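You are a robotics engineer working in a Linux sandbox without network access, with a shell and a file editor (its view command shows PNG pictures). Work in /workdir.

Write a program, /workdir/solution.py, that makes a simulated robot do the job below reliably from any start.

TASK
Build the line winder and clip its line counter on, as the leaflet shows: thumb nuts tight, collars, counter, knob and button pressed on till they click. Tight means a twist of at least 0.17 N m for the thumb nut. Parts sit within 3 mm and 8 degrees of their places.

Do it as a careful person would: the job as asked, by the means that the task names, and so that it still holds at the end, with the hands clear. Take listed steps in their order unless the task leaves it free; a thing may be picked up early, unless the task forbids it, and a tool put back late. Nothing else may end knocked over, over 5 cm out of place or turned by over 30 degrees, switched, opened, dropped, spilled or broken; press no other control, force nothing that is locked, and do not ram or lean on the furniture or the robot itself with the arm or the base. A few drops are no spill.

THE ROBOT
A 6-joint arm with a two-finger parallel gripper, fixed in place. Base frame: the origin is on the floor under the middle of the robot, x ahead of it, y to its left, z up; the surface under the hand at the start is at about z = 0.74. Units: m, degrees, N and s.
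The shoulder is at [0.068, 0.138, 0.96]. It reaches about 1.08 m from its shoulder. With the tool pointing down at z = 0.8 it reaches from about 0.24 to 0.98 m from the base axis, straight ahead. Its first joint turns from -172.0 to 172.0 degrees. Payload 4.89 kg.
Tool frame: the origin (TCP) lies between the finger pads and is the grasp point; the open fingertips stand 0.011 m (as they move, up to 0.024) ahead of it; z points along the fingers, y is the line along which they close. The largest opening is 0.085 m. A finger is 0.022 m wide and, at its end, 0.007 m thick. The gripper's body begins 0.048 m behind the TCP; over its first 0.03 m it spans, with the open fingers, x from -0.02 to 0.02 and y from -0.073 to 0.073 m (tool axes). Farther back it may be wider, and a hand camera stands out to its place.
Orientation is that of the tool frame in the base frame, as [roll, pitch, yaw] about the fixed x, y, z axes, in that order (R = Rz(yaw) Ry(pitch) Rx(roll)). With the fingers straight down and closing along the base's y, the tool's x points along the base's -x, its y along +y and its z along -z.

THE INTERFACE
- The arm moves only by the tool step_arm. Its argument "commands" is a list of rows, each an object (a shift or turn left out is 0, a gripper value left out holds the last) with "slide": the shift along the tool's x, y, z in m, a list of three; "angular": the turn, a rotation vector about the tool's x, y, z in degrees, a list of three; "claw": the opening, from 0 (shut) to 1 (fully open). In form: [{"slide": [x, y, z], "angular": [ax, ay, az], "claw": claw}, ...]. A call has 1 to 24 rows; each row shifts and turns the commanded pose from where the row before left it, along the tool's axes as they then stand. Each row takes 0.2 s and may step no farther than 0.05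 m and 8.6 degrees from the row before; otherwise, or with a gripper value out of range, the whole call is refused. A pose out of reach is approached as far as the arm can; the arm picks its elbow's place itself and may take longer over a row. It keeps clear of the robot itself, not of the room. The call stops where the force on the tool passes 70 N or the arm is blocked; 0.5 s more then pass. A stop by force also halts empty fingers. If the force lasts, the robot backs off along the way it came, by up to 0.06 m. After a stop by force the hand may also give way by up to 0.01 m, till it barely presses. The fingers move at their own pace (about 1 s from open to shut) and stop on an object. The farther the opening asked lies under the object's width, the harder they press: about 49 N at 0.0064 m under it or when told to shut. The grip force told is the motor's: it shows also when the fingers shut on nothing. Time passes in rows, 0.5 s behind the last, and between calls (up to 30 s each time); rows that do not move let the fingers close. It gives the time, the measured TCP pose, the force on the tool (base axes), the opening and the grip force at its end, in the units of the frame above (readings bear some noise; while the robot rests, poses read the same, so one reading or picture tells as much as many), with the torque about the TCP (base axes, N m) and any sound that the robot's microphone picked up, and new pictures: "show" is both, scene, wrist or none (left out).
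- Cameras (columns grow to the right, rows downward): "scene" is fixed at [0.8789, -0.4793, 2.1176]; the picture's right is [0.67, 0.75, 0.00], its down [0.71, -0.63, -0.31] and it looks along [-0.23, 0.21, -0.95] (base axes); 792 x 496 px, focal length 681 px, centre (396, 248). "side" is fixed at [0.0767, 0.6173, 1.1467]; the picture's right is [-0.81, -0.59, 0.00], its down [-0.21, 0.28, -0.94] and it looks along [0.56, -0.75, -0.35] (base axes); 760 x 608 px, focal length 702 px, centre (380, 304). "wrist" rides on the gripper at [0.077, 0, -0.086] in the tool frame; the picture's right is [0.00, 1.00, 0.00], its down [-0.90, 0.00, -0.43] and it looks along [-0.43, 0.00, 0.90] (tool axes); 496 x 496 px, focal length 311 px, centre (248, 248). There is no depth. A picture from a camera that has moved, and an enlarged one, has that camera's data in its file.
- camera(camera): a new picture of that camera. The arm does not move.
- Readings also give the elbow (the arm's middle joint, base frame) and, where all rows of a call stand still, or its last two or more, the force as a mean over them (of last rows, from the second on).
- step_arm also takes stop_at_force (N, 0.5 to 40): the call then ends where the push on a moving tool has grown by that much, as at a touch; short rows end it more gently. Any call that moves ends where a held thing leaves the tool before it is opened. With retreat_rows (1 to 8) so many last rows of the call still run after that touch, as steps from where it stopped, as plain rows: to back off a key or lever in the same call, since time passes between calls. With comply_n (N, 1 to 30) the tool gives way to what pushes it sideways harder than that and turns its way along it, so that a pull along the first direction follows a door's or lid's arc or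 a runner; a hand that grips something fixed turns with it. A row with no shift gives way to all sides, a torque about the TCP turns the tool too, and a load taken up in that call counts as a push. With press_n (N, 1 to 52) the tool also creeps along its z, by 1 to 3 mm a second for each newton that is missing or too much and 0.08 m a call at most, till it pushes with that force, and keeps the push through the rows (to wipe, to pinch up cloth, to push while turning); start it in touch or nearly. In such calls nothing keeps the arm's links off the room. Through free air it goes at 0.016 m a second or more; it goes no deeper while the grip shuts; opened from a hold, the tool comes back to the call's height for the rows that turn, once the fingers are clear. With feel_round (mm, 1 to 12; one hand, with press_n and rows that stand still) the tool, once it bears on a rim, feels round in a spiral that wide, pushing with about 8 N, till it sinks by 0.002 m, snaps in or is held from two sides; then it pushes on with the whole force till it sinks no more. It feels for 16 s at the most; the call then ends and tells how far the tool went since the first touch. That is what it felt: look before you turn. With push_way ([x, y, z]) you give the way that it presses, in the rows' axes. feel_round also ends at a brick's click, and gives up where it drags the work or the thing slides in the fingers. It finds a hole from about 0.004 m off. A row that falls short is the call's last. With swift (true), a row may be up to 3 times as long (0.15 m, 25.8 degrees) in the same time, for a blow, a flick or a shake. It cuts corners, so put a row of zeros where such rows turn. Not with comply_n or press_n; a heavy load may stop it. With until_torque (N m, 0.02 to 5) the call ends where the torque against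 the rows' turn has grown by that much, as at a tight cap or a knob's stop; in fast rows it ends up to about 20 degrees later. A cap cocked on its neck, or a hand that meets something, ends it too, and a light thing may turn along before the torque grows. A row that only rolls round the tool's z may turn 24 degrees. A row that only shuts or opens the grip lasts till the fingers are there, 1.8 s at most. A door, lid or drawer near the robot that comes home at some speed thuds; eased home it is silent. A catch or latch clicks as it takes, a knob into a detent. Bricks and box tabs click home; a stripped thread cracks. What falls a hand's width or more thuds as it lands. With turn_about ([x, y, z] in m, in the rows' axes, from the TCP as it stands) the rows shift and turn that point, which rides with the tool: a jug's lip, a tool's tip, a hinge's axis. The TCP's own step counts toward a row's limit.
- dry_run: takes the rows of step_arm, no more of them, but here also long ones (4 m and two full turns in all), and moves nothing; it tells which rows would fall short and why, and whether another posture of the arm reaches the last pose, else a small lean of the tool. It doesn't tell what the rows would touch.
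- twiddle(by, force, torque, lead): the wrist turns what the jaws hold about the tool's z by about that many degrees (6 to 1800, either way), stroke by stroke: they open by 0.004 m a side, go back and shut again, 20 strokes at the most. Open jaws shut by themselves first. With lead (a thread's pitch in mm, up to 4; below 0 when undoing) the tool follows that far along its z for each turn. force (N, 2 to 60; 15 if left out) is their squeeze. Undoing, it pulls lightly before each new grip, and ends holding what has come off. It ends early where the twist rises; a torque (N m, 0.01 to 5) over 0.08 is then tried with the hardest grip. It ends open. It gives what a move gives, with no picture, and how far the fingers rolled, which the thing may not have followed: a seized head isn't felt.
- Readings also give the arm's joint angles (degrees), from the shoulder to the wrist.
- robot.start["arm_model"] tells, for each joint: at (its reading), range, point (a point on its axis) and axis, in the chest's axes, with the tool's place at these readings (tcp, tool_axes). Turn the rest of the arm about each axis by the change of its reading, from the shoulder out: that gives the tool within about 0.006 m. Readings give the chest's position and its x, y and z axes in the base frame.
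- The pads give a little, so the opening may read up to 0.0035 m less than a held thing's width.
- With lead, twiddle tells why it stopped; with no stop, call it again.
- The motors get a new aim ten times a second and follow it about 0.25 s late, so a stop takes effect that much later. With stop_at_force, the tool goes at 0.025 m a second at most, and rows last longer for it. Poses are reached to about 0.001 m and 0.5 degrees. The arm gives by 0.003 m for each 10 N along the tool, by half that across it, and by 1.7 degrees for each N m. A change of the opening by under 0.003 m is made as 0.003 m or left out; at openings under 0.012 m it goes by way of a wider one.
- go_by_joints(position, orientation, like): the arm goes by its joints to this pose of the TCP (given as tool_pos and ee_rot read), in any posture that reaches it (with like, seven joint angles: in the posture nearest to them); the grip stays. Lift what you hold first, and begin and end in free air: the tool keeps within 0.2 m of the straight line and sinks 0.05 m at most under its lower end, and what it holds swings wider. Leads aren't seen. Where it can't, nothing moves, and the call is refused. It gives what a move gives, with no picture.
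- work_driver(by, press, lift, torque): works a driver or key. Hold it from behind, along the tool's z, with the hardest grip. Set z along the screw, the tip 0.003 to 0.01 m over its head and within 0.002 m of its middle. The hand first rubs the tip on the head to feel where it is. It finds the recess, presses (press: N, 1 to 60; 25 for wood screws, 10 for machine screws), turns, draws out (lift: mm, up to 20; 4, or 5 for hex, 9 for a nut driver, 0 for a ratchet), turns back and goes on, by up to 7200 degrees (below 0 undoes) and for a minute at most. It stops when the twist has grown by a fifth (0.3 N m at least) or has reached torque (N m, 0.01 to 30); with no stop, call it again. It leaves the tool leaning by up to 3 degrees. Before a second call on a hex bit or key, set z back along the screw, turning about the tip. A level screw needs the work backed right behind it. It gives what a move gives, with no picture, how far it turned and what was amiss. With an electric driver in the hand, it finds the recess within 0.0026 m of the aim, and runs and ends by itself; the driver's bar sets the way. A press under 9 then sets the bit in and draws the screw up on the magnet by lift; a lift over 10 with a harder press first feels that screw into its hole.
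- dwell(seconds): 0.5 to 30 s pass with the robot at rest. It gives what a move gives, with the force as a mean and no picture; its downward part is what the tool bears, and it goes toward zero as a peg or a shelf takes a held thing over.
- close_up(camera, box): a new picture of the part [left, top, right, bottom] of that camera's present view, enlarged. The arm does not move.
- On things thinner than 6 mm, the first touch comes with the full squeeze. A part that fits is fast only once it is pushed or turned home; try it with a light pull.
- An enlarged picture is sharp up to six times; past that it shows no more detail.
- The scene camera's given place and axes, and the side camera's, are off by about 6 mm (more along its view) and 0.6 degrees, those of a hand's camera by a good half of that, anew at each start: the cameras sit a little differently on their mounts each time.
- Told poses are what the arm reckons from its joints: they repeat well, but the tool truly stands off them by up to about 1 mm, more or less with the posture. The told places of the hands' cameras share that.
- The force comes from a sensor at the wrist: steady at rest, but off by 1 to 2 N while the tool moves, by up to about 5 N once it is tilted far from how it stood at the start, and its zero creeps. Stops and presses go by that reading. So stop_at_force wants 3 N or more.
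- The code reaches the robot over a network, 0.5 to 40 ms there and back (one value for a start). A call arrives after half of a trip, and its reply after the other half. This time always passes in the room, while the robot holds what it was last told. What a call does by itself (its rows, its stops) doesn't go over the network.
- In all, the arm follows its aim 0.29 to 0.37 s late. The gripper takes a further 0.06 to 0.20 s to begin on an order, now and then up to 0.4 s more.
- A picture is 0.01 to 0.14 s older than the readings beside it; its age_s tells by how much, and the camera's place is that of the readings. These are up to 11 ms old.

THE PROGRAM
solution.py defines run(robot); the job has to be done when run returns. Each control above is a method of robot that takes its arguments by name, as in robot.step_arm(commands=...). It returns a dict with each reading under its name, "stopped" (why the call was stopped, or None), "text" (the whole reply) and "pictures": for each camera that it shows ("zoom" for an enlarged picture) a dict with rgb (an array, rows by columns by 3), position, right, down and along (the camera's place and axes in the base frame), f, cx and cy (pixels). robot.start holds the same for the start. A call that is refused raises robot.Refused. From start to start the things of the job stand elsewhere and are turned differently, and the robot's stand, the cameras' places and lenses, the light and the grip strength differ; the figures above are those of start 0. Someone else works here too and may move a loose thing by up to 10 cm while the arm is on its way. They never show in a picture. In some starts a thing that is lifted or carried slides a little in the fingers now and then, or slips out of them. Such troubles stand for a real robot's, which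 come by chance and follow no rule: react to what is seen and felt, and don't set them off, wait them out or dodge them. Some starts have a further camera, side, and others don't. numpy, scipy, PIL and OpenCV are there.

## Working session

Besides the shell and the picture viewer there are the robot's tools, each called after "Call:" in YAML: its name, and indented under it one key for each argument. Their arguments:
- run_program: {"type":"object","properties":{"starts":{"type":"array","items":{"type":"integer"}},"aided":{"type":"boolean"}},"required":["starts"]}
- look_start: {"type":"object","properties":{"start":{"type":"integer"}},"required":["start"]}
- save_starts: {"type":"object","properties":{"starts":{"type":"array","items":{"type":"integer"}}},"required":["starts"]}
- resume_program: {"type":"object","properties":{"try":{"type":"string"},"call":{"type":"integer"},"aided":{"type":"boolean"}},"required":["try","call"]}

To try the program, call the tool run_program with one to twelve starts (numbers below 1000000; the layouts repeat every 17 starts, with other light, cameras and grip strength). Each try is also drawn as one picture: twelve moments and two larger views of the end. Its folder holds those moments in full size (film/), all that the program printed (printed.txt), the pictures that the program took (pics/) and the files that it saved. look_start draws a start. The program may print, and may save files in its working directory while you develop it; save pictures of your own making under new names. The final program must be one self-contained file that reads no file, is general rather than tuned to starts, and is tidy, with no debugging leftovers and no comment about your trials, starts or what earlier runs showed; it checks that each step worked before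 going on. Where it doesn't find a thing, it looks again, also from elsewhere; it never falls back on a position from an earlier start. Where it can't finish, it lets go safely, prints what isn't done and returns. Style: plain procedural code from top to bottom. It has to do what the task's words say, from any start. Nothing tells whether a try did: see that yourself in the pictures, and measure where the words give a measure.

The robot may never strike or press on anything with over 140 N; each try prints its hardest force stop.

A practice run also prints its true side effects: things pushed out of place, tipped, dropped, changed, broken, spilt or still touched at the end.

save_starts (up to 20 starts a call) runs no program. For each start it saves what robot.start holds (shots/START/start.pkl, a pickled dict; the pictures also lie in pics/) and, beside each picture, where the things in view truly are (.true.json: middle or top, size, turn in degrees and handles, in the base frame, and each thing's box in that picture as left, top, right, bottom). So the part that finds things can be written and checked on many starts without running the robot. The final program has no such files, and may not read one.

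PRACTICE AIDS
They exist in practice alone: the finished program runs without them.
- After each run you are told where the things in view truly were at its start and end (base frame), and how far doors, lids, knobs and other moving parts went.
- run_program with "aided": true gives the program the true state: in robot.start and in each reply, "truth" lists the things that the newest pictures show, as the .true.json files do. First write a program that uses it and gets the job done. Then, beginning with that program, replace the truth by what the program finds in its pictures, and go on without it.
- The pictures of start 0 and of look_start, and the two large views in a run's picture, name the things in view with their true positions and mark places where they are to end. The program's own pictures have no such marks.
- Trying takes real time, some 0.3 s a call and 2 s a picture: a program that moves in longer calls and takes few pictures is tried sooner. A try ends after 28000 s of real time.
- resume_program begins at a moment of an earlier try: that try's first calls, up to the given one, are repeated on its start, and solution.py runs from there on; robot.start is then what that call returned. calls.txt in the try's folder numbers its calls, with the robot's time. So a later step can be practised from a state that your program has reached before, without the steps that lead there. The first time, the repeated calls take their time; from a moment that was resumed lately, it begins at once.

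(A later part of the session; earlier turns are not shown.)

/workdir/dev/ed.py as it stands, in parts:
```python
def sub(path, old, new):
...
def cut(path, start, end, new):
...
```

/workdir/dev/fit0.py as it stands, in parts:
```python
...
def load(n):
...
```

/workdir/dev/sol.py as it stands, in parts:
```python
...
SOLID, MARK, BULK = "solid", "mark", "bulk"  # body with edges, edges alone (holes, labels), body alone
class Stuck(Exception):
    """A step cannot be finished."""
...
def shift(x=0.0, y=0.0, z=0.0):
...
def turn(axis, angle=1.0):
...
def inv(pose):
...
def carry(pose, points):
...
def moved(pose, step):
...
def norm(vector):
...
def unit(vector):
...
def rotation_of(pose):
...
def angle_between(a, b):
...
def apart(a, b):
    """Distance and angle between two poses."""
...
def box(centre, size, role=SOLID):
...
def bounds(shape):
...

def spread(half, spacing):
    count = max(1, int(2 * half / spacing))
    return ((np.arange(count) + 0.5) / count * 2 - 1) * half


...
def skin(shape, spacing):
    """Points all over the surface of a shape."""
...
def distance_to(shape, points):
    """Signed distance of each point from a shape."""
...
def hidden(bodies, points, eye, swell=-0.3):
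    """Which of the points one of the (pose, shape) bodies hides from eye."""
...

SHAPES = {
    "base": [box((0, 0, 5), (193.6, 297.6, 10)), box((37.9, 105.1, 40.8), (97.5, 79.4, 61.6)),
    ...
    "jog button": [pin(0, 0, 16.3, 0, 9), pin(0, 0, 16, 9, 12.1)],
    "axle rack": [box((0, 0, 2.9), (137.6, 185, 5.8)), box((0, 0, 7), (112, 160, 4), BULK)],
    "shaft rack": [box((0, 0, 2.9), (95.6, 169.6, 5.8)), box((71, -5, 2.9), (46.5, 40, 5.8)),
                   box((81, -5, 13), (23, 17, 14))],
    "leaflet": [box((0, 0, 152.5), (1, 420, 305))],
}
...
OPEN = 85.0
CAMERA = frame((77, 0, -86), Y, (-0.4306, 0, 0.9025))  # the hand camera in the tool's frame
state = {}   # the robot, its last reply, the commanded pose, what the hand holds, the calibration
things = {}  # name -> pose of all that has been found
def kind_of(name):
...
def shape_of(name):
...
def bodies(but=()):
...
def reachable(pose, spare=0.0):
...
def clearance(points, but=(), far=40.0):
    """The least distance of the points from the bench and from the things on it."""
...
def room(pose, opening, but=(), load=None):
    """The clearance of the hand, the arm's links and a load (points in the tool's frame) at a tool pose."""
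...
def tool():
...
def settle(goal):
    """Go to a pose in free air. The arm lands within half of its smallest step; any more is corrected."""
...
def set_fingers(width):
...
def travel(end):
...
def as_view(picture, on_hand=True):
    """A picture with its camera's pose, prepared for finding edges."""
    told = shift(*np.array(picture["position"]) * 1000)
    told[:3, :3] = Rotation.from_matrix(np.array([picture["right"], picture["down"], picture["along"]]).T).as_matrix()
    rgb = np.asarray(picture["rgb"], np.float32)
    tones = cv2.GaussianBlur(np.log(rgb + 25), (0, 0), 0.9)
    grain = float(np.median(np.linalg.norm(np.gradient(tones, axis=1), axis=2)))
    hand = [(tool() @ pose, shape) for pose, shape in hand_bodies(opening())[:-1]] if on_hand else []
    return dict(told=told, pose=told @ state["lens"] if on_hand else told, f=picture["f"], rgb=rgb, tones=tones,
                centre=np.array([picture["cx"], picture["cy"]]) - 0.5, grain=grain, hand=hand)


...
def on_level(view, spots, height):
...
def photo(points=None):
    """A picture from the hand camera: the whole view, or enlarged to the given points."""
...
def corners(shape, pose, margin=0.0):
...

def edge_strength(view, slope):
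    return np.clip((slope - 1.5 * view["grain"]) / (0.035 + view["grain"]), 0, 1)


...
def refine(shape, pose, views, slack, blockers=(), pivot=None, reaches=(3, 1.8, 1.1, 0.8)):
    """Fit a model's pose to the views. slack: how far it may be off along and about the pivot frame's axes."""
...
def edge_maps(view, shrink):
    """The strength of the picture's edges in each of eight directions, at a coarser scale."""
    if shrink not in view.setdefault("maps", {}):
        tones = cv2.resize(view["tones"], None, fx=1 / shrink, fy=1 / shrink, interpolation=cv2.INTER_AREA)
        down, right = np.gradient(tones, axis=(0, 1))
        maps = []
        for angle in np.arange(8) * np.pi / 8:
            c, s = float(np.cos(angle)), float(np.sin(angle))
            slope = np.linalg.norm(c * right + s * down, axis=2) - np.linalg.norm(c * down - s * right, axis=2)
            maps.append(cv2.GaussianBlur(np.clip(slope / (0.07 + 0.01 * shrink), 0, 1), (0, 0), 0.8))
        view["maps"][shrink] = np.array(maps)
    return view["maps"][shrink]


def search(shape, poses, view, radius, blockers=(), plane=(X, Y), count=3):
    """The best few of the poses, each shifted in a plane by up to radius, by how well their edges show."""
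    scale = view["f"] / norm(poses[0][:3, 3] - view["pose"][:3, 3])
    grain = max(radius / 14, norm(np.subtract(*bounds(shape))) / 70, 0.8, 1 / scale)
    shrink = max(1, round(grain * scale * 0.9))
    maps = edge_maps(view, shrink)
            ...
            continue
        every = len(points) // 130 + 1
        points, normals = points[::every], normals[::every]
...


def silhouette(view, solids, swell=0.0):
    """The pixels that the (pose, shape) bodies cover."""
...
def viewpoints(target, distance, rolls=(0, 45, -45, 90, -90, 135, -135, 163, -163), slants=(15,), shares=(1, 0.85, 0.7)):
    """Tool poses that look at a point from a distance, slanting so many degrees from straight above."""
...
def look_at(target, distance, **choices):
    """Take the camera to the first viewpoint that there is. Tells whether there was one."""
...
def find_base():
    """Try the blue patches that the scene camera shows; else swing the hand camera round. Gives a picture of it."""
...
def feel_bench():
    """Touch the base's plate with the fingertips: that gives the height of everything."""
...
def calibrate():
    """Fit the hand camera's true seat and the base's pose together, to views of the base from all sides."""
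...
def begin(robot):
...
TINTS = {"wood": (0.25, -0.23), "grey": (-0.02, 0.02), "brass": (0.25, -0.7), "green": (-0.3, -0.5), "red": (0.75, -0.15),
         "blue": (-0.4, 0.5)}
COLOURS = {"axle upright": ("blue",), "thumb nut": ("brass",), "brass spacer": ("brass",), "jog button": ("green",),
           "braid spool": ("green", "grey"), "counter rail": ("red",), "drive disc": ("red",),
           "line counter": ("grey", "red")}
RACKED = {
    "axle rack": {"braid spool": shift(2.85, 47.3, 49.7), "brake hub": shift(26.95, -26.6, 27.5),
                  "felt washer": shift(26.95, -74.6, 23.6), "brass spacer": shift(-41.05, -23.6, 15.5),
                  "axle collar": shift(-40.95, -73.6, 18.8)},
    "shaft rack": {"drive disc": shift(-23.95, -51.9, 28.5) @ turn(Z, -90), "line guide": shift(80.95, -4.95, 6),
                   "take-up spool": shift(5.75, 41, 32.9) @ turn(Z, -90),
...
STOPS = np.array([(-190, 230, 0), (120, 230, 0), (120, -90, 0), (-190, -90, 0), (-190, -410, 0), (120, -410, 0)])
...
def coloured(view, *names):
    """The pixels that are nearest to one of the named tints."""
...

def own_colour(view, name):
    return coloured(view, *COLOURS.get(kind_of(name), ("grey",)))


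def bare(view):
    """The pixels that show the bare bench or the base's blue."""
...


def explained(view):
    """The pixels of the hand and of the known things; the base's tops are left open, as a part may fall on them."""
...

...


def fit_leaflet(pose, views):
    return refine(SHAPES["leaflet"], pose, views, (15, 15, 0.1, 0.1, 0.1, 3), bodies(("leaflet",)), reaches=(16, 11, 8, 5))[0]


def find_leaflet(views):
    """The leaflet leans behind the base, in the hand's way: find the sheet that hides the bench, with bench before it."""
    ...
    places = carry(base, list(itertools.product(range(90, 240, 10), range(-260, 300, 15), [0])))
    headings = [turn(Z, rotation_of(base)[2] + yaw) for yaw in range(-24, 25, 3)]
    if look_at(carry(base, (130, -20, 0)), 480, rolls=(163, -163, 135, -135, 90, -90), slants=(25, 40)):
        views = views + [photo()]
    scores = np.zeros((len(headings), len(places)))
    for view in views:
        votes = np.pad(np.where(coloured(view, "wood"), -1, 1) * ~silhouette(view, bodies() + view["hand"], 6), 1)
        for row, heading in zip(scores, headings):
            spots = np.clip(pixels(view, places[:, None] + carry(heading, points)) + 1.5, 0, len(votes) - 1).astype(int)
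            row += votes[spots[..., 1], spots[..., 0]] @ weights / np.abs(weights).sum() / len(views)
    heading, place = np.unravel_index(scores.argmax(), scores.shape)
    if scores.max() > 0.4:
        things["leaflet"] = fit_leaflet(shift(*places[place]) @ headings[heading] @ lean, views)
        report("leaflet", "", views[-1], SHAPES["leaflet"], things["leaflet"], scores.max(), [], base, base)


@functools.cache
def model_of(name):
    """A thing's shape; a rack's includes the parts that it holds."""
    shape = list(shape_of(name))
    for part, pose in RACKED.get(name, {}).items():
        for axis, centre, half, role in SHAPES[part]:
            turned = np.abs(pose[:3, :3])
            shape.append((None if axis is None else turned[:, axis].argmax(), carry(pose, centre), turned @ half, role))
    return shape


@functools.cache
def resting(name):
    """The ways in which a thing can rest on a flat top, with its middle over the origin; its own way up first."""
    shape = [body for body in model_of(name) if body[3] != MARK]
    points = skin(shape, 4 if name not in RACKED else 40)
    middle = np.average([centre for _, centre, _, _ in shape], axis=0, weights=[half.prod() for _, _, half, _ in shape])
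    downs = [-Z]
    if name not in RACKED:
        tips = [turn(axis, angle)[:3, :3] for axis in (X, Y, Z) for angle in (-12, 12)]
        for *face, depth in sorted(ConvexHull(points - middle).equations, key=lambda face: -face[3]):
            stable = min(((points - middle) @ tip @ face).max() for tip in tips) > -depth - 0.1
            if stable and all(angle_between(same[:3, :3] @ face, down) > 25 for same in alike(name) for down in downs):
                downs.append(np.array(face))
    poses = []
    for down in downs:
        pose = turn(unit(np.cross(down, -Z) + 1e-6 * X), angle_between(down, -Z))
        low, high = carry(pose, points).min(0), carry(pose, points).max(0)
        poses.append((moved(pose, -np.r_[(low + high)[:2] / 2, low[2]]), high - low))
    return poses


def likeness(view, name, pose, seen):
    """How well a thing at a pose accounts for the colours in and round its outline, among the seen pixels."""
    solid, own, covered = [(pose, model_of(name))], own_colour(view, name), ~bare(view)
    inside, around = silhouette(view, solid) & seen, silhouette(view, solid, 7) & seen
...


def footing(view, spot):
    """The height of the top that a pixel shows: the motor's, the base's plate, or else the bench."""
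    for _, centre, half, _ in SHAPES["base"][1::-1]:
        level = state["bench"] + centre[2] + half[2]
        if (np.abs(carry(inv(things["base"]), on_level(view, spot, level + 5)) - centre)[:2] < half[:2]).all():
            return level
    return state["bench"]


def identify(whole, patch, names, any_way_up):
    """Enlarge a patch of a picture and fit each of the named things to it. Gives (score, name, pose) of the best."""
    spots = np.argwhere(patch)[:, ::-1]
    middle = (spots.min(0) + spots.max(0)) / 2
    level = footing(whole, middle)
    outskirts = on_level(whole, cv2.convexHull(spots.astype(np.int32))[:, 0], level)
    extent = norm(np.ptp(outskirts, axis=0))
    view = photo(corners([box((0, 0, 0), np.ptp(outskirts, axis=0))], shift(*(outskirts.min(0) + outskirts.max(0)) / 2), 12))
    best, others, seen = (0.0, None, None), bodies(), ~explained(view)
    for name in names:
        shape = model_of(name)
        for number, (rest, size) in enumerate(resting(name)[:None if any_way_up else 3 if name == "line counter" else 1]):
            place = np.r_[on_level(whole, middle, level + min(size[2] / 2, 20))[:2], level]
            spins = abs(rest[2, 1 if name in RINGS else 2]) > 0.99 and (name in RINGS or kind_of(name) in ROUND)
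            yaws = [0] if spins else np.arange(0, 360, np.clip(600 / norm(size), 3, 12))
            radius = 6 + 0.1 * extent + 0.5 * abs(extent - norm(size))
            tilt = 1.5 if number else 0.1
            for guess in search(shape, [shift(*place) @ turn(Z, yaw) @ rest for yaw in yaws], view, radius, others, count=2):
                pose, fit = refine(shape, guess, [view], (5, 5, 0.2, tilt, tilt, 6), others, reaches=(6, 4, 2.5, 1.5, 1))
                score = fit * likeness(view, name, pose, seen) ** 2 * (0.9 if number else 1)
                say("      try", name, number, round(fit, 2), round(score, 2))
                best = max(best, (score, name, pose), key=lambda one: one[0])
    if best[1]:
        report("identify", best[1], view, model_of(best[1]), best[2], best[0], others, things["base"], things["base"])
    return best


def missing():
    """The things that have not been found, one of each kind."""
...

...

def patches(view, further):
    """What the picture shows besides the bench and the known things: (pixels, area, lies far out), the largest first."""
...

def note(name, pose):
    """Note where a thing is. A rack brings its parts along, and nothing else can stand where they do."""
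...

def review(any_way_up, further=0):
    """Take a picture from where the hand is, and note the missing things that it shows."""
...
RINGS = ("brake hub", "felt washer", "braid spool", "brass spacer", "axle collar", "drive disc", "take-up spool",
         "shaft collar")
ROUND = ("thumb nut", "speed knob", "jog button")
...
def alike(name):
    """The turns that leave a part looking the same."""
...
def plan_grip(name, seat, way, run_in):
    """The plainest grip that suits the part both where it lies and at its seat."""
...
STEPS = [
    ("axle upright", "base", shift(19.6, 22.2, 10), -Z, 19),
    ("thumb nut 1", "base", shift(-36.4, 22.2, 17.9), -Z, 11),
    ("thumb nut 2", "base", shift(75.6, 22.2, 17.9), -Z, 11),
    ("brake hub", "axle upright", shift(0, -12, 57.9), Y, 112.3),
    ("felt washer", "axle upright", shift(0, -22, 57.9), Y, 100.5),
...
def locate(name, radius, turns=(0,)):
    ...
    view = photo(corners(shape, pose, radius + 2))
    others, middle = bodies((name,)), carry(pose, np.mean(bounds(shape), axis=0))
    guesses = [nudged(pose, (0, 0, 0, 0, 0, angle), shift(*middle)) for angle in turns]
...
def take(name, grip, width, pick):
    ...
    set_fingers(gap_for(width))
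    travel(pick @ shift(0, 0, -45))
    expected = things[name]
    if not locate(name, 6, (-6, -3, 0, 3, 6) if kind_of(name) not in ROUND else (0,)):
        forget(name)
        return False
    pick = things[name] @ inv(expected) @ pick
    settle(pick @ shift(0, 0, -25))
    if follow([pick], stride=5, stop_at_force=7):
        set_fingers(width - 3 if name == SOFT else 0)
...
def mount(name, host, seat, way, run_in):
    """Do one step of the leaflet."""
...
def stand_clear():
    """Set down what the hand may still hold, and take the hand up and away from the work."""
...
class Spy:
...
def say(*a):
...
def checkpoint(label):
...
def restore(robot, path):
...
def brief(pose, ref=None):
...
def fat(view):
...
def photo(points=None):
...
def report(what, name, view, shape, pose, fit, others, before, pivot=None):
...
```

View /workdir/m0.png

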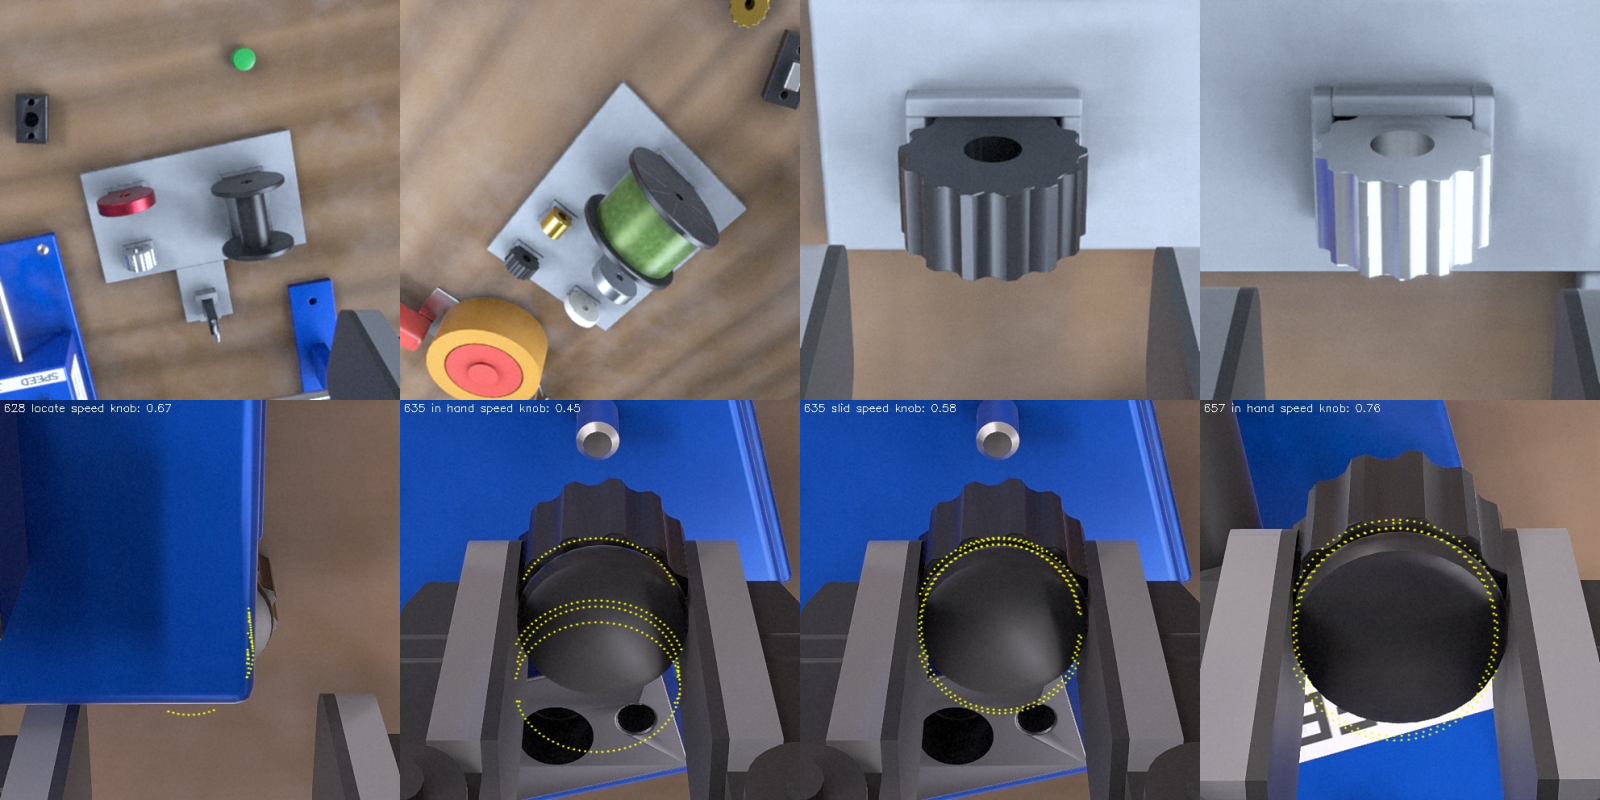

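```bash
cd /workdir && python3 - <<'E'
import sys; sys.path.insert(0,'dev')
from ed import *
# racks: single cradles
sub('src/b_parts.py','''    "axle rack": [box((0, 0, 2.9), (137.6, 185, 5.8)), box((0, 0, 7), (112, 160, 4), BULK)],
    "shaft rack": [box((0, 0, 2.9), (95.6, 169.6, 5.8)), box((71, -5, 2.9), (46.5, 40, 5.8)),
                   box((81, -5, 13), (23, 17, 14))],
''','''    "axle rack": [box((0, 0, 2.9), (137.6, 185, 5.8)), cradle(3, 47.3, 46, 62), cradle(27, -26.6, 32, 19),
                  cradle(27, -74.6, 30, 16), cradle(-41, -23.6, 24, 25), cradle(-41, -73.6, 28, 22)],
    "shaft rack": [box((0, 0, 2.9), (95.6, 169.6, 5.8)), box((71, -5, 2.9), (46.5, 40, 5.8)), box((81, -5, 13), (23, 17, 14)),
                   cradle(-24, -51.9, 18, 33), cradle(5.8, 41, 62, 36), cradle(27.7, -52.2, 22, 26)],
''')
sub('src/b_parts.py','''SHAPES = {''','''def cradle(x, y, length, width):
    return box((x, y, 7), (length, width, 4), BULK)


SHAPES = {''')
sub('src/a_geometry.py','''def spread(''','''def middle_of(shape, pose):
    return carry(pose, np.mean(bounds(shape), axis=0))


def size_of(shape):
    return norm(np.ptp(bounds(shape), axis=0))


def spread(''')
sub('src/d_vision.py','''        view["maps"][shrink] = np.array(maps)
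''','''        view["maps"][shrink] = np.array(maps) * cv2.resize(view["heeded"], tones.shape[1::-1], interpolation=cv2.INTER_AREA)
''')
sub('src/d_vision.py','''grain=grain, hand=hand)''','''grain=grain, hand=hand,
                heeded=np.ones(rgb.shape[:2], np.float32))''')
sub('src/d_vision.py','''    grain = max(radius / 14, norm(np.subtract(*bounds(shape))) / 70, 0.8, 1 / scale)''','''    grain = max(min(radius / 14, 2), size_of(shape) / 70, 0.8, 1 / scale)''')
sub('src/d_vision.py','''        every = len(points) // 130 + 1''','''        every = len(points) // (130 if len(shifts) < 2000 else 60) + 1''')
sub('src/d_vision.py','''def edge_strength(''','''def in_sight(name, pose, stand):
    """The share of a part at a pose that no other thing hides from the hand camera, with the tool at a stand."""
    return 1 - hidden(bodies((name,)), carry(pose, skin(shape_of(name), 8)), (stand @ CAMERA)[:3, 3]).mean()


def edge_strength(''')

f='src/f_survey.py'
sub(f,'''"line counter": ("grey", "red")}''','''"line counter": ("grey", "red"), "base": ("blue", "grey"), "leaflet": tuple(TINTS)}''')
cut(f,'def own_colour(','def bare(','''def colours_of(name):
    return set(COLOURS.get(kind_of(name), ("grey",)))


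def own_colour(view, name):
    return coloured(view, *colours_of(name))


''')
cut(f,'def explained(','def fit_leaflet(','''def explained(view, dropped=None):
    """The pixels of the hand and of the known things. Left open are the base's tops, as a part may lie on them, and
    what has the colour of a dropped part on things of another colour."""
    def on_base(shape, swell=0.0):
        return silhouette(view, [(things["base"], shape)], swell)

    tops = (on_base([box((0, 0, 10), (184, 288, 0.1))]) & ~on_base(SHAPES["base"][1:], 3)
            | on_base([box((43, 105.1, 71.6), (82, 74, 0.1))]) & ~on_base(SHAPES["base"][2:], 1.5))
    known = on_base(SHAPES["base"], 2) & ~tops | silhouette(view, bodies(("base",)), 1.5)
    if dropped:
        unlike = [name for name in things if not colours_of(name) & colours_of(dropped)]
        similar = silhouette(view, bodies(unlike + ["base"]), 1.5) | on_base(SHAPES["base"][1:], 2) & ("base" not in unlike) & ~tops
        known &= similar | ~own_colour(view, dropped)
    return known | silhouette(view, view["hand"], 3)


''')
cut(f,'@functools.cache\ndef resting(','def likeness(','''@functools.cache
def resting(name, leaning=False):
    """The ways in which a thing can rest on a flat top, with its middle over the origin; its own way up first.

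    With leaning, also the ways between them."""
    shape = [body for body in model_of(name) if body[3] != MARK]
    points = skin(shape, 4 if name not in RACKED else 40)
    middle = np.average([centre for _, centre, _, _ in shape], axis=0, weights=[half.prod() for _, _, half, _ in shape])
    faces, downs = [], [-Z]
    if name not in RACKED:
        tips = [turn(axis, angle)[:3, :3] for axis in (X, Y, Z) for angle in (-12, 12)]
        for *face, depth in sorted(ConvexHull(points - middle).equations, key=lambda face: -face[3]):
            if min(((points - middle) @ tip @ face).max() for tip in tips) > -depth - 0.1:
                faces.append(np.array(face))
    if leaning:
        faces += [unit(face) for face in itertools.product((0, 1, -1, 2, -2), repeat=3) if any(face)]
    for face in faces:
        if (alike(name)[:, :3, :3] @ face @ np.transpose(downs)).max() < np.cos(np.radians(20 if leaning else 25)):
            downs.append(face)
    poses = []
    for down in downs:
        pose = turn(unit(np.cross(down, -Z) + 1e-6 * X), angle_between(down, -Z))
        low, high = carry(pose, points).min(0), carry(pose, points).max(0)
        poses.append((moved(pose, -np.r_[(low + high)[:2] / 2, low[2]]), high - low))
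    return poses


def headings(name, rest, spacing):
    """A resting pose turned all round the vertical, in steps that move the thing's ends by about spacing."""
    if abs(rest[2, 1 if name in RINGS else 2]) > 0.99 and (name in RINGS or kind_of(name) in ROUND):
        return [rest]
    return [turn(Z, yaw) @ rest for yaw in np.arange(0, 360, np.clip(115 * spacing / size_of(model_of(name)), 3, 12))]


''')
sub(f,'''    headings = [turn(Z, rotation_of(base)[2] + yaw) for yaw in range(-24, 25, 3)]''','''    yaws = [turn(Z, rotation_of(base)[2] + yaw) for yaw in range(-24, 25, 3)]''')
sub(f,'''np.zeros((len(headings), len(places)))''','''np.zeros((len(yaws), len(places)))''')
sub(f,'''        for row, heading in zip(scores, headings):''','''        for row, yaw in zip(scores, yaws):''')
sub(f,'''carry(heading, points)) + 1.5''','''carry(yaw, points)) + 1.5''')
sub(f,'''    heading, place = np.unravel''','''    yaw, place = np.unravel''')
sub(f,'''@ headings[heading] @ lean''','''@ yaws[yaw] @ lean''')
cut(f,'def footing(','def missing(','''def footing(view, spot):
    """The height of the top that a pixel shows: the motor's, the base's plate, a rack's, or else the bench."""
    for name, number in [("base", 1), ("base", 0)] + [(rack, 0) for rack in RACKED if rack in things]:
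        _, centre, half, _ = SHAPES[name][number]
        level = state["bench"] + centre[2] + half[2]
        if (np.abs(carry(inv(things[name]), on_level(view, spot, level + 5)) - centre)[:2] < half[:2]).all():
            return level
    return state["bench"]


def identify(whole, patch, names, dropped=None):
    """Enlarge a patch of a picture and fit each of the named things to it. Gives (score, name, pose) of the best."""
    spots = np.argwhere(patch)[:, ::-1]
    middle = (spots.min(0) + spots.max(0)) / 2
    level = footing(whole, middle)
    outskirts = on_level(whole, cv2.convexHull(spots.astype(np.int32))[:, 0], level)
    extent = norm(np.ptp(outskirts, axis=0))
    view = photo(corners([box((0, 0, 0), np.ptp(outskirts, axis=0))], shift(*(outskirts.min(0) + outskirts.max(0)) / 2), 12))
    best, others, seen = (0.0, None, None), [] if dropped else bodies(), ~explained(view, dropped)
    for name in names:
        shape = model_of(name)
        for number, (rest, size) in enumerate(resting(name)[:None if dropped else 3 if name == "line counter" else 1]):
            place = np.r_[on_level(whole, middle, level + min(size[2] / 2, 20))[:2], level]
            radius = 6 + 0.1 * extent + 0.5 * abs(extent - norm(size))
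            tilt = 1.5 if number else 0.1
            for guess in search(shape, [moved(pose, place) for pose in headings(name, rest, 5.2)], view, radius, others, count=2):
                pose, fit = refine(shape, guess, [view], (5, 5, 0.2, tilt, tilt, 6), others, reaches=(6, 4, 2.5, 1.5, 1))
                score = fit * likeness(view, name, pose, seen) ** 2 * (0.9 if number else 1)
                best = max(best, (score, name, pose), key=lambda one: one[0])
    if best[1]:
        report("identify", best[1], view, model_of(best[1]), best[2], best[0], others, things["base"], things["base"])
    return best


''')
cut(f,'def patches(','def note(','''def patches(view, further=0, dropped=None):
    """What the picture shows besides the bench and the known things: (pixels, area, place), the largest first."""
    strange = cv2.morphologyEx((~bare(view) & ~explained(view, dropped)).astype(np.uint8), cv2.MORPH_OPEN, np.ones((4, 4)))
    count, labels, _, middles = cv2.connectedComponentsWithStats(strange)
    fringe = cv2.dilate(silhouette(view, view["hand"], 3).astype(np.uint8), np.ones((5, 5))) > 0
    fringe[[0, -1]] = fringe[:, [0, -1]] = True
    found = []
    for label in range(1, count):
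        patch, place = labels == label, on_level(view, middles[label], state["bench"])
        sight = place - view["pose"][:3, 3]
        beyond = distance_to([box(STOPS.mean(0), np.ptp(STOPS, axis=0))], carry(inv(things["base"]), [place]))[0]
        if not (patch & fringe).any() and angle_between(sight, -Z) < 50 and beyond < 220 + further:
            depth = sight @ view["pose"][:3, 2]
            found.append((patch, patch.sum() * (depth / view["f"]) ** 2 * depth / norm(sight), place))
    return sorted(found, key=lambda one: -one[1])


def suits(view, patch, area, name):
    """Whether a patch has about the colour and the size of a thing."""
    sides = np.sort(np.ptp(bounds(model_of(name)), axis=0))
    return (patch & own_colour(view, name)).sum() > 0.25 * patch.sum() and 0.25 * sides[0] < area / sides[1] < 2.2 * sides[2]


''')
cut(f,'def review(',None,'''def review():
    """Take a picture from where the hand is, and note the missing things that it shows."""
    view = photo()
    tried, left = np.zeros(view["rgb"].shape[:2], bool), patches(view)
    while left:
        patch, area, _ = left.pop(0)
        names = [name for name in missing() if suits(view, patch, area, name)]
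        if names and (patch & tried).sum() < 0.8 * patch.sum():
            score, name, pose = identify(view, patch, names)
            if score > (0.48 if name in RACKED else 0.33):
                note(name, pose)
                left = patches(view)
            else:
                tried |= patch
    return view


def survey():
    """Look all round the base, and note the parts that lie there."""
    views = [review() for stop in STOPS if look_at(carry(things["base"], stop), 480, slants=(5, 20, 35))]
    if "leaflet" in things:
        things["leaflet"] = fit_leaflet(things["leaflet"], views)


# ---------------------------------------------------------------- finding a part again

def by_colour(name, place, distance, rolls, further):
    """Look at a place for patches in the colour of a part. Gives the poses at which it may lie."""
    if not look_at(place, distance, slants=(5, 20, 35), rolls=rolls):
        return []
    view, found = photo(), []
    for patch, area, _ in sorted(patches(view, further, name), key=lambda one: norm(one[2] - place)):
        if suits(view, patch, area, name) and len(found) < 5 and all(one[0] < 0.55 for one in found):
            found.append(identify(view, patch, [name], name))
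    return [pose for score, _, pose in sorted(found, key=lambda one: -one[0])[:2] if score > 0.12]


def by_edges(name, host, rolls):
    """Comb a rack or the base, where a part's colour may not stand out, for its edges. Gives the likeliest poses."""
    shape, plate = shape_of(name), SHAPES[host][:1]
    top = carry(things[host], (0, 0, bounds(plate)[1][2]))
    if not look_at(top, 380, slants=(10, 25, 40), rolls=rolls):
        return []
    view, others = photo(corners(plate, things[host], 25)), bodies()
    view["heeded"][silhouette(view, bodies((host,)) + view["hand"], 1.5)] = 0
    found = []
    for rest, _ in resting(name):
        for guess in search(shape, [moved(pose, top) for pose in headings(name, rest, 7)], view, size_of(plate) / 2, count=4):
            pose, fit = refine(shape, guess, [view], (5, 5, 1, 4, 4, 6), (), reaches=(6, 4, 2.5, 1.5))
            if clearance(carry(pose, skin(shape, 6))) > -8:
                found.append((fit, pose))
    found.sort(key=lambda one: -one[0])
    if found:
        report("comb", name, view, shape, found[0][1], found[0][0], others, things["base"], things["base"])
    places = [middle_of(shape, pose) for _, pose in found]
    return [pose for n, (fit, pose) in enumerate(found) if fit > 0.4 and all(norm(places[n] - other) > 15 for other in places[:n])][:2]


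def sightings(name):
    """Poses at which a part may lie, from looks round where it was last, then round the base, then farther out."""
    stops = carry(things["base"], STOPS)
    sides = (0, 45, -45, 90, -90), (160, -160, -135, 135, -90)
    if name in state["last seen"]:
        place = np.r_[state["last seen"][name][:2], state["bench"]]
        stops = sorted(stops, key=lambda stop: norm(stop - place))
        gaps = {host: distance_to(SHAPES[host], carry(inv(things[host]), [place]))[0] for host in ("base", *RACKED) if host in things}
        for rolls in sides:
            yield from by_colour(name, place, 330, rolls, 150)
            for host in sorted(gaps, key=gaps.get):
                if gaps[host] < 150:
                    yield from by_edges(name, host, rolls)
    for stop in stops:
        yield from by_colour(name, stop, 480, sides[0] + sides[1], 0)
    for stop in STOPS:
        yield from by_colour(name, carry(things["base"], stop * 1.5), 400, sides[1] + sides[0], 350)


def make_out(name, sighted):
    """Look at a part from two sides and note how it lies: as sighted, or higher up or leaning. Tells whether it is there."""
    shape, others, views = shape_of(name), bodies(), []
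    middle, size = middle_of(shape, sighted), size_of(shape)
    pairs = [[stand @ shift(0, side, 0) for side in (-55, 55)] for stand in viewpoints(middle, 180 + size, slants=(25, 10), shares=(1, 1.3))]
    pairs = [pair for pair in pairs if all(reachable(stand, 2) and room(stand, OPEN) > 15 for stand in pair)]
    if not pairs:
        return False
    for stand in max(pairs, key=lambda pair: min(0.8, *(in_sight(name, moved(sighted, 4 * Z), stand) for stand in pair))):
        travel(stand)
        views.append(photo(corners(shape, sighted, 18)))
    pose, fit = refine(shape, sighted, views, (3, 3, 0.7, 0.7, 0.7, 4), others, shift(*middle), (4, 2.5, 1.5, 1))
    found, sight = [(fit + 0.06, pose)], unit(middle - views[0]["pose"][:3, 3])
    report("as sighted", name, views[0], shape, pose, fit, others, things["base"], things["base"])
    if fit < 0.72:
        guesses = [turned for rest, _ in resting(name, True) for turned in headings(name, rest, 10)]
        guesses = [moved(guess, middle - middle_of(shape, guess)) for guess in guesses]
        for guess in [sighted] + search(shape, guesses, views[0], 10 + size / 8, count=12):
            for guess in search(shape, [guess], views[1], 25, plane=(sight, 0 * sight)):
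                pose, fit = refine(shape, guess, views, (3, 3, 3, 10, 10, 10), others, shift(*middle_of(shape, guess)),
                                   (3 + size / 20, 4, 2.5, 1.5, 1))
                found.append((fit, pose))
    for fit, pose in sorted(found, key=lambda one: -one[0]):
        if clearance(carry(pose, skin(shape, 5))) > -4.5 and in_sight(name, pose, tool()) > 0.3:
            report("made out", name, views[1], shape, pose, fit, others, things["base"], things["base"])
            if fit > 0.5:
                things[name] = pose
            break
    return name in things


def find(name):
    set_fingers(OPEN)
    if not any(make_out(name, pose) for pose in sightings(name)):
        raise Stuck(f"the {name} was not found")


''')
f='src/h_mount.py'
sub(f,'''    others, middle = bodies((name,)), carry(pose, np.mean(bounds(shape), axis=0))''','''    others, middle = bodies((name,)), middle_of(shape, pose)''')
sub(f,'''    travel(pick @ shift(0, 0, -45))
    expected = things[name]
''','''    expected = things[name]
    stands = [pick @ shift(0, 0, -45)]
    if in_sight(name, expected, stands[0]) < 0.6:
        stands += viewpoints(middle_of(shape_of(name), expected), 160 + size_of(shape_of(name)), shares=(1, 1.3))
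    travel(max(stands, key=lambda stand: min(0.7, in_sight(name, expected, stand))))
''')
sub(f,'''    settle(pick @ shift(0, 0, -25))
''','''    if apart(state["aim"], stands[0])[0] > 1:
        travel(pick @ shift(0, 0, -45))
    settle(pick @ shift(0, 0, -25))
''')
E
cat > dev/x8.py <<'E'
# drop injection: each part is let go once somewhere along its carry
import random, traceback
INJ = dict(left=None, done=set(), truth=None)
_drive = drive
def drive(rows, **options):
    name = state["held"]
    if name and name in INJ['want'] and not options and any('slide' in r for r in rows):
        if INJ['left'] is None:
            INJ['left'] = INJ['rng'].randint(1, 19)
        if INJ['left'] <= len(rows) or 'host' in INJ:
            k = min(INJ['left'], len(rows)) - 1
            rows = [dict(r) for r in rows[:k + 3]]
            rows[k]['claw'] = min(1, (state['width'] + 14) / OPEN)
            INJ['want'].discard(name); INJ['left'] = None; INJ.pop('host', 0)
            state['reply'] = state['robot'].step_arm(commands=rows)
            state['aim'] = tool(); say('INJECT', name, brief(tool(), things['base']))
            raise Lost
        INJ['left'] -= len(rows)
    return _drive(rows, **options)
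_sight_host = sight_host
def sight_host(name, *a):
    if name in INJ['want']: INJ['host'] = 1
    return _sight_host(name, *a)
def dev_run(robot):
    robot = Spy(robot); t0 = _time.process_time()
    INJ['rng'] = random.Random(int(robot.start['pictures']['wrist']['rgb'].sum()) + SEED)
    INJ['want'] = set()
    try:
        if CK: restore(robot, '/workdir/runs/' + CK)
        else:
            begin(robot); find_leaflet([find_base()]); feel_bench(); calibrate(); checkpoint('cal'); survey()
            say('missing', missing(), 'cpu', round(_time.process_time() - t0))
        failed = []
        for step in STEPS[:LAST]:
            if step[0] in state['mounted']: continue
            if step[1] in failed or kind_of(step[0]) == 'thumb nut' and ('counter rail' if step[0][-1] > '2' else 'axle upright') in failed: failed.append(step[0]); continue
            checkpoint(step[0]); INJ['want'] = {step[0]} if INJ['rng'].random() < SHARE else set(); INJ['left'] = None; INJ.pop('host', 0)
            try:
                mount(*step); say('DONE', step[0], state['reply']['time'], 'cpu', round(_time.process_time() - t0))
            except Exception as e:
                say('STUCK', step[0], repr(e), '' if isinstance(e, Stuck) else traceback.format_exc()); print('STUCK', e); failed.append(step[0])
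                INJ['want'] = set(); stand_clear()
        checkpoint('end')
        for place, d in ((carry(things['base'], (0, 0, 30)), 330), (things['axle rack'][:3, 3], 250), (things['shaft rack'][:3, 3], 250)):
            look_at(place, d, rolls=(160, -160, 135, -135, 0), slants=(25,)); photo()
    except Stuck as e: say('STUCK', e); print('STUCK', e)
    stand_clear()
    print('mounted', len(state['mounted']))
run = dev_run
CK, LAST = None, 20
SEED, SHARE = 1, 1.0
E
cat > dev/o18.py <<'E'
# replay comb / make_out offline on saved views
from lay import *
import time,glob
import sol
run,ck,name=sys.argv[1:4]
class Rb: start=pickle.load(open('/workdir/shots/0/start.pkl','rb'))
restore(Rb,sorted(glob.glob(f'/workdir/runs/{run}/ck_{int(ck):04d}*'))[-1]); things.pop(name,None)
def V(n):
    v=fat(pickle.load(open(f'/workdir/runs/{run}/views/{int(n):04d}.pkl','rb'))); v['heeded']=np.ones(v['rgb'].shape[:2],np.float32); v.pop('colours',0); return v
sol.say=print; sol.look_at=lambda *a,**k: True
os.chdir('/tmp')
for n in sys.argv[5:]:
    sol.photo=lambda p=None: V(n)
    t=time.time(); r=by_edges(name,sys.argv[4],None); print(n,[brief(p,things['base']) for p in r],time.time()-t)
E
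dev/build.sh dev/x8.py; ls runs/020_start71/ck* runs/020_start74/ck* runs/020_start79/ck*felt*; cd dev; python3 o18.py 020_start71 53 "axle upright" base 71 & python3 o18.py 020_start74 53 "axle upright" base 68; python3 o18.py 020_start79 236 "felt washer" "axle rack" 251; wait
```

```text
1892 solution.py
runs/020_start71/ck_0026_cal.pkl
runs/020_start71/ck_0053_axle_upright.pkl
runs/020_start74/ck_0026_cal.pkl
runs/020_start74/ck_0053_axle_upright.pkl
runs/020_start79/ck_0236_felt_washer.pkl
comb axle upright fit 0.87 [ 22.26 -19.36  10.35] [ 0.18 -0.21 -1.58]
71 ['[ 22.26 -19.36  10.35] [ 0.18 -0.21 -1.58]', '[ 22.27 -19.33  10.32] [ -0.21  -0.47 178.38]'] 26.76293683052063
comb axle upright fit 0.87 [ 16.61 -25.45   9.58] [-0.39 -0.36  1.22]
68 ['[ 16.61 -25.45   9.58] [-0.39 -0.36  1.22]', '[-27.58 -26.63  66.62] [ -0.79 137.4    1.2 ]'] 26.773224353790283
comb felt washer fit 0.74 [ 117.16 -405.33    9.78] [89.32  0.96 -0.87]
251 ['[ 117.16 -405.33    9.78] [89.32  0.96 -0.87]', '[ -14.19 -354.6    23.39] [ -7.93   8.54 -90.72]'] 1.0286235809326172
```

```bash
cd /workdir/dev; cat > o19.py <<'E'
from lay import *
import glob
class Rb: start=pickle.load(open('/workdir/shots/11/start.pkl','rb'))
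restore(Rb,glob.glob('/workdir/runs/020_start79/ck_0236*')[0])
name,host,seat,way,run_in=STEPS[4]; seat, way = things[host] @ seat, things[host][:3, :3] @ way
things[name]=things['base']@shift(117.16,-405.33,9.78)@turn((89.32,0.96,-0.87))
p=plan_grip(name,seat,way,run_in); print(p and (brief(p[0]),angle_between(p[2][:3,2],-Z),angle_between(p[3][:3,2],-Z)))
E
python3 o19.py; (python3 o10.py 0 0 2 4 6 8 > /tmp/a.txt &  python3 o10.py 0 11 13 15 16 > /tmp/b.txt; wait); cat /tmp/a.txt /tmp/b.txt; cd ..; rm -rf src_021; cp -r src src_021
```

```text
('[-9.5   0.   21.73] [-100.84 -100.84   41.77]', 43.69641835323914, 45.00754646077703)
0 5s line counter 54/30 w48.6
2 3s line counter 39/45 w48.6
4 3s felt washer 15/0 w35.4; line counter: ASIDE w48.6 tilt84 at[-126. -402.] True
6 4s axle upright 15/15 w31.7; brake hub 15/0 w43.7; felt washer 30/0 w35.4; axle collar 15/0 w26.8; counter shoe: ASIDE w15.6 tilt0 at[ 216. -299.] True; line counter 54/30 w48.6
8 2s brake hub 15/0 w43.7; felt washer 15/0 w35.4; line counter 54/30 w48.6
11 5s felt washer 15/0 w35.4; counter shoe 45/45 w41.7; line counter 54/30 w48.6
13 3s brake hub 15/0 w43.7; felt washer 15/0 w35.4
15 2s line counter 54/30 w48.6; speed knob 15/15 w21.2
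16 6s thumb nut 4 15/15 w23.6; line counter: ASIDE w50.3 tilt84 at[ 139. -476.] True; tool block 15/15 w37.7
```

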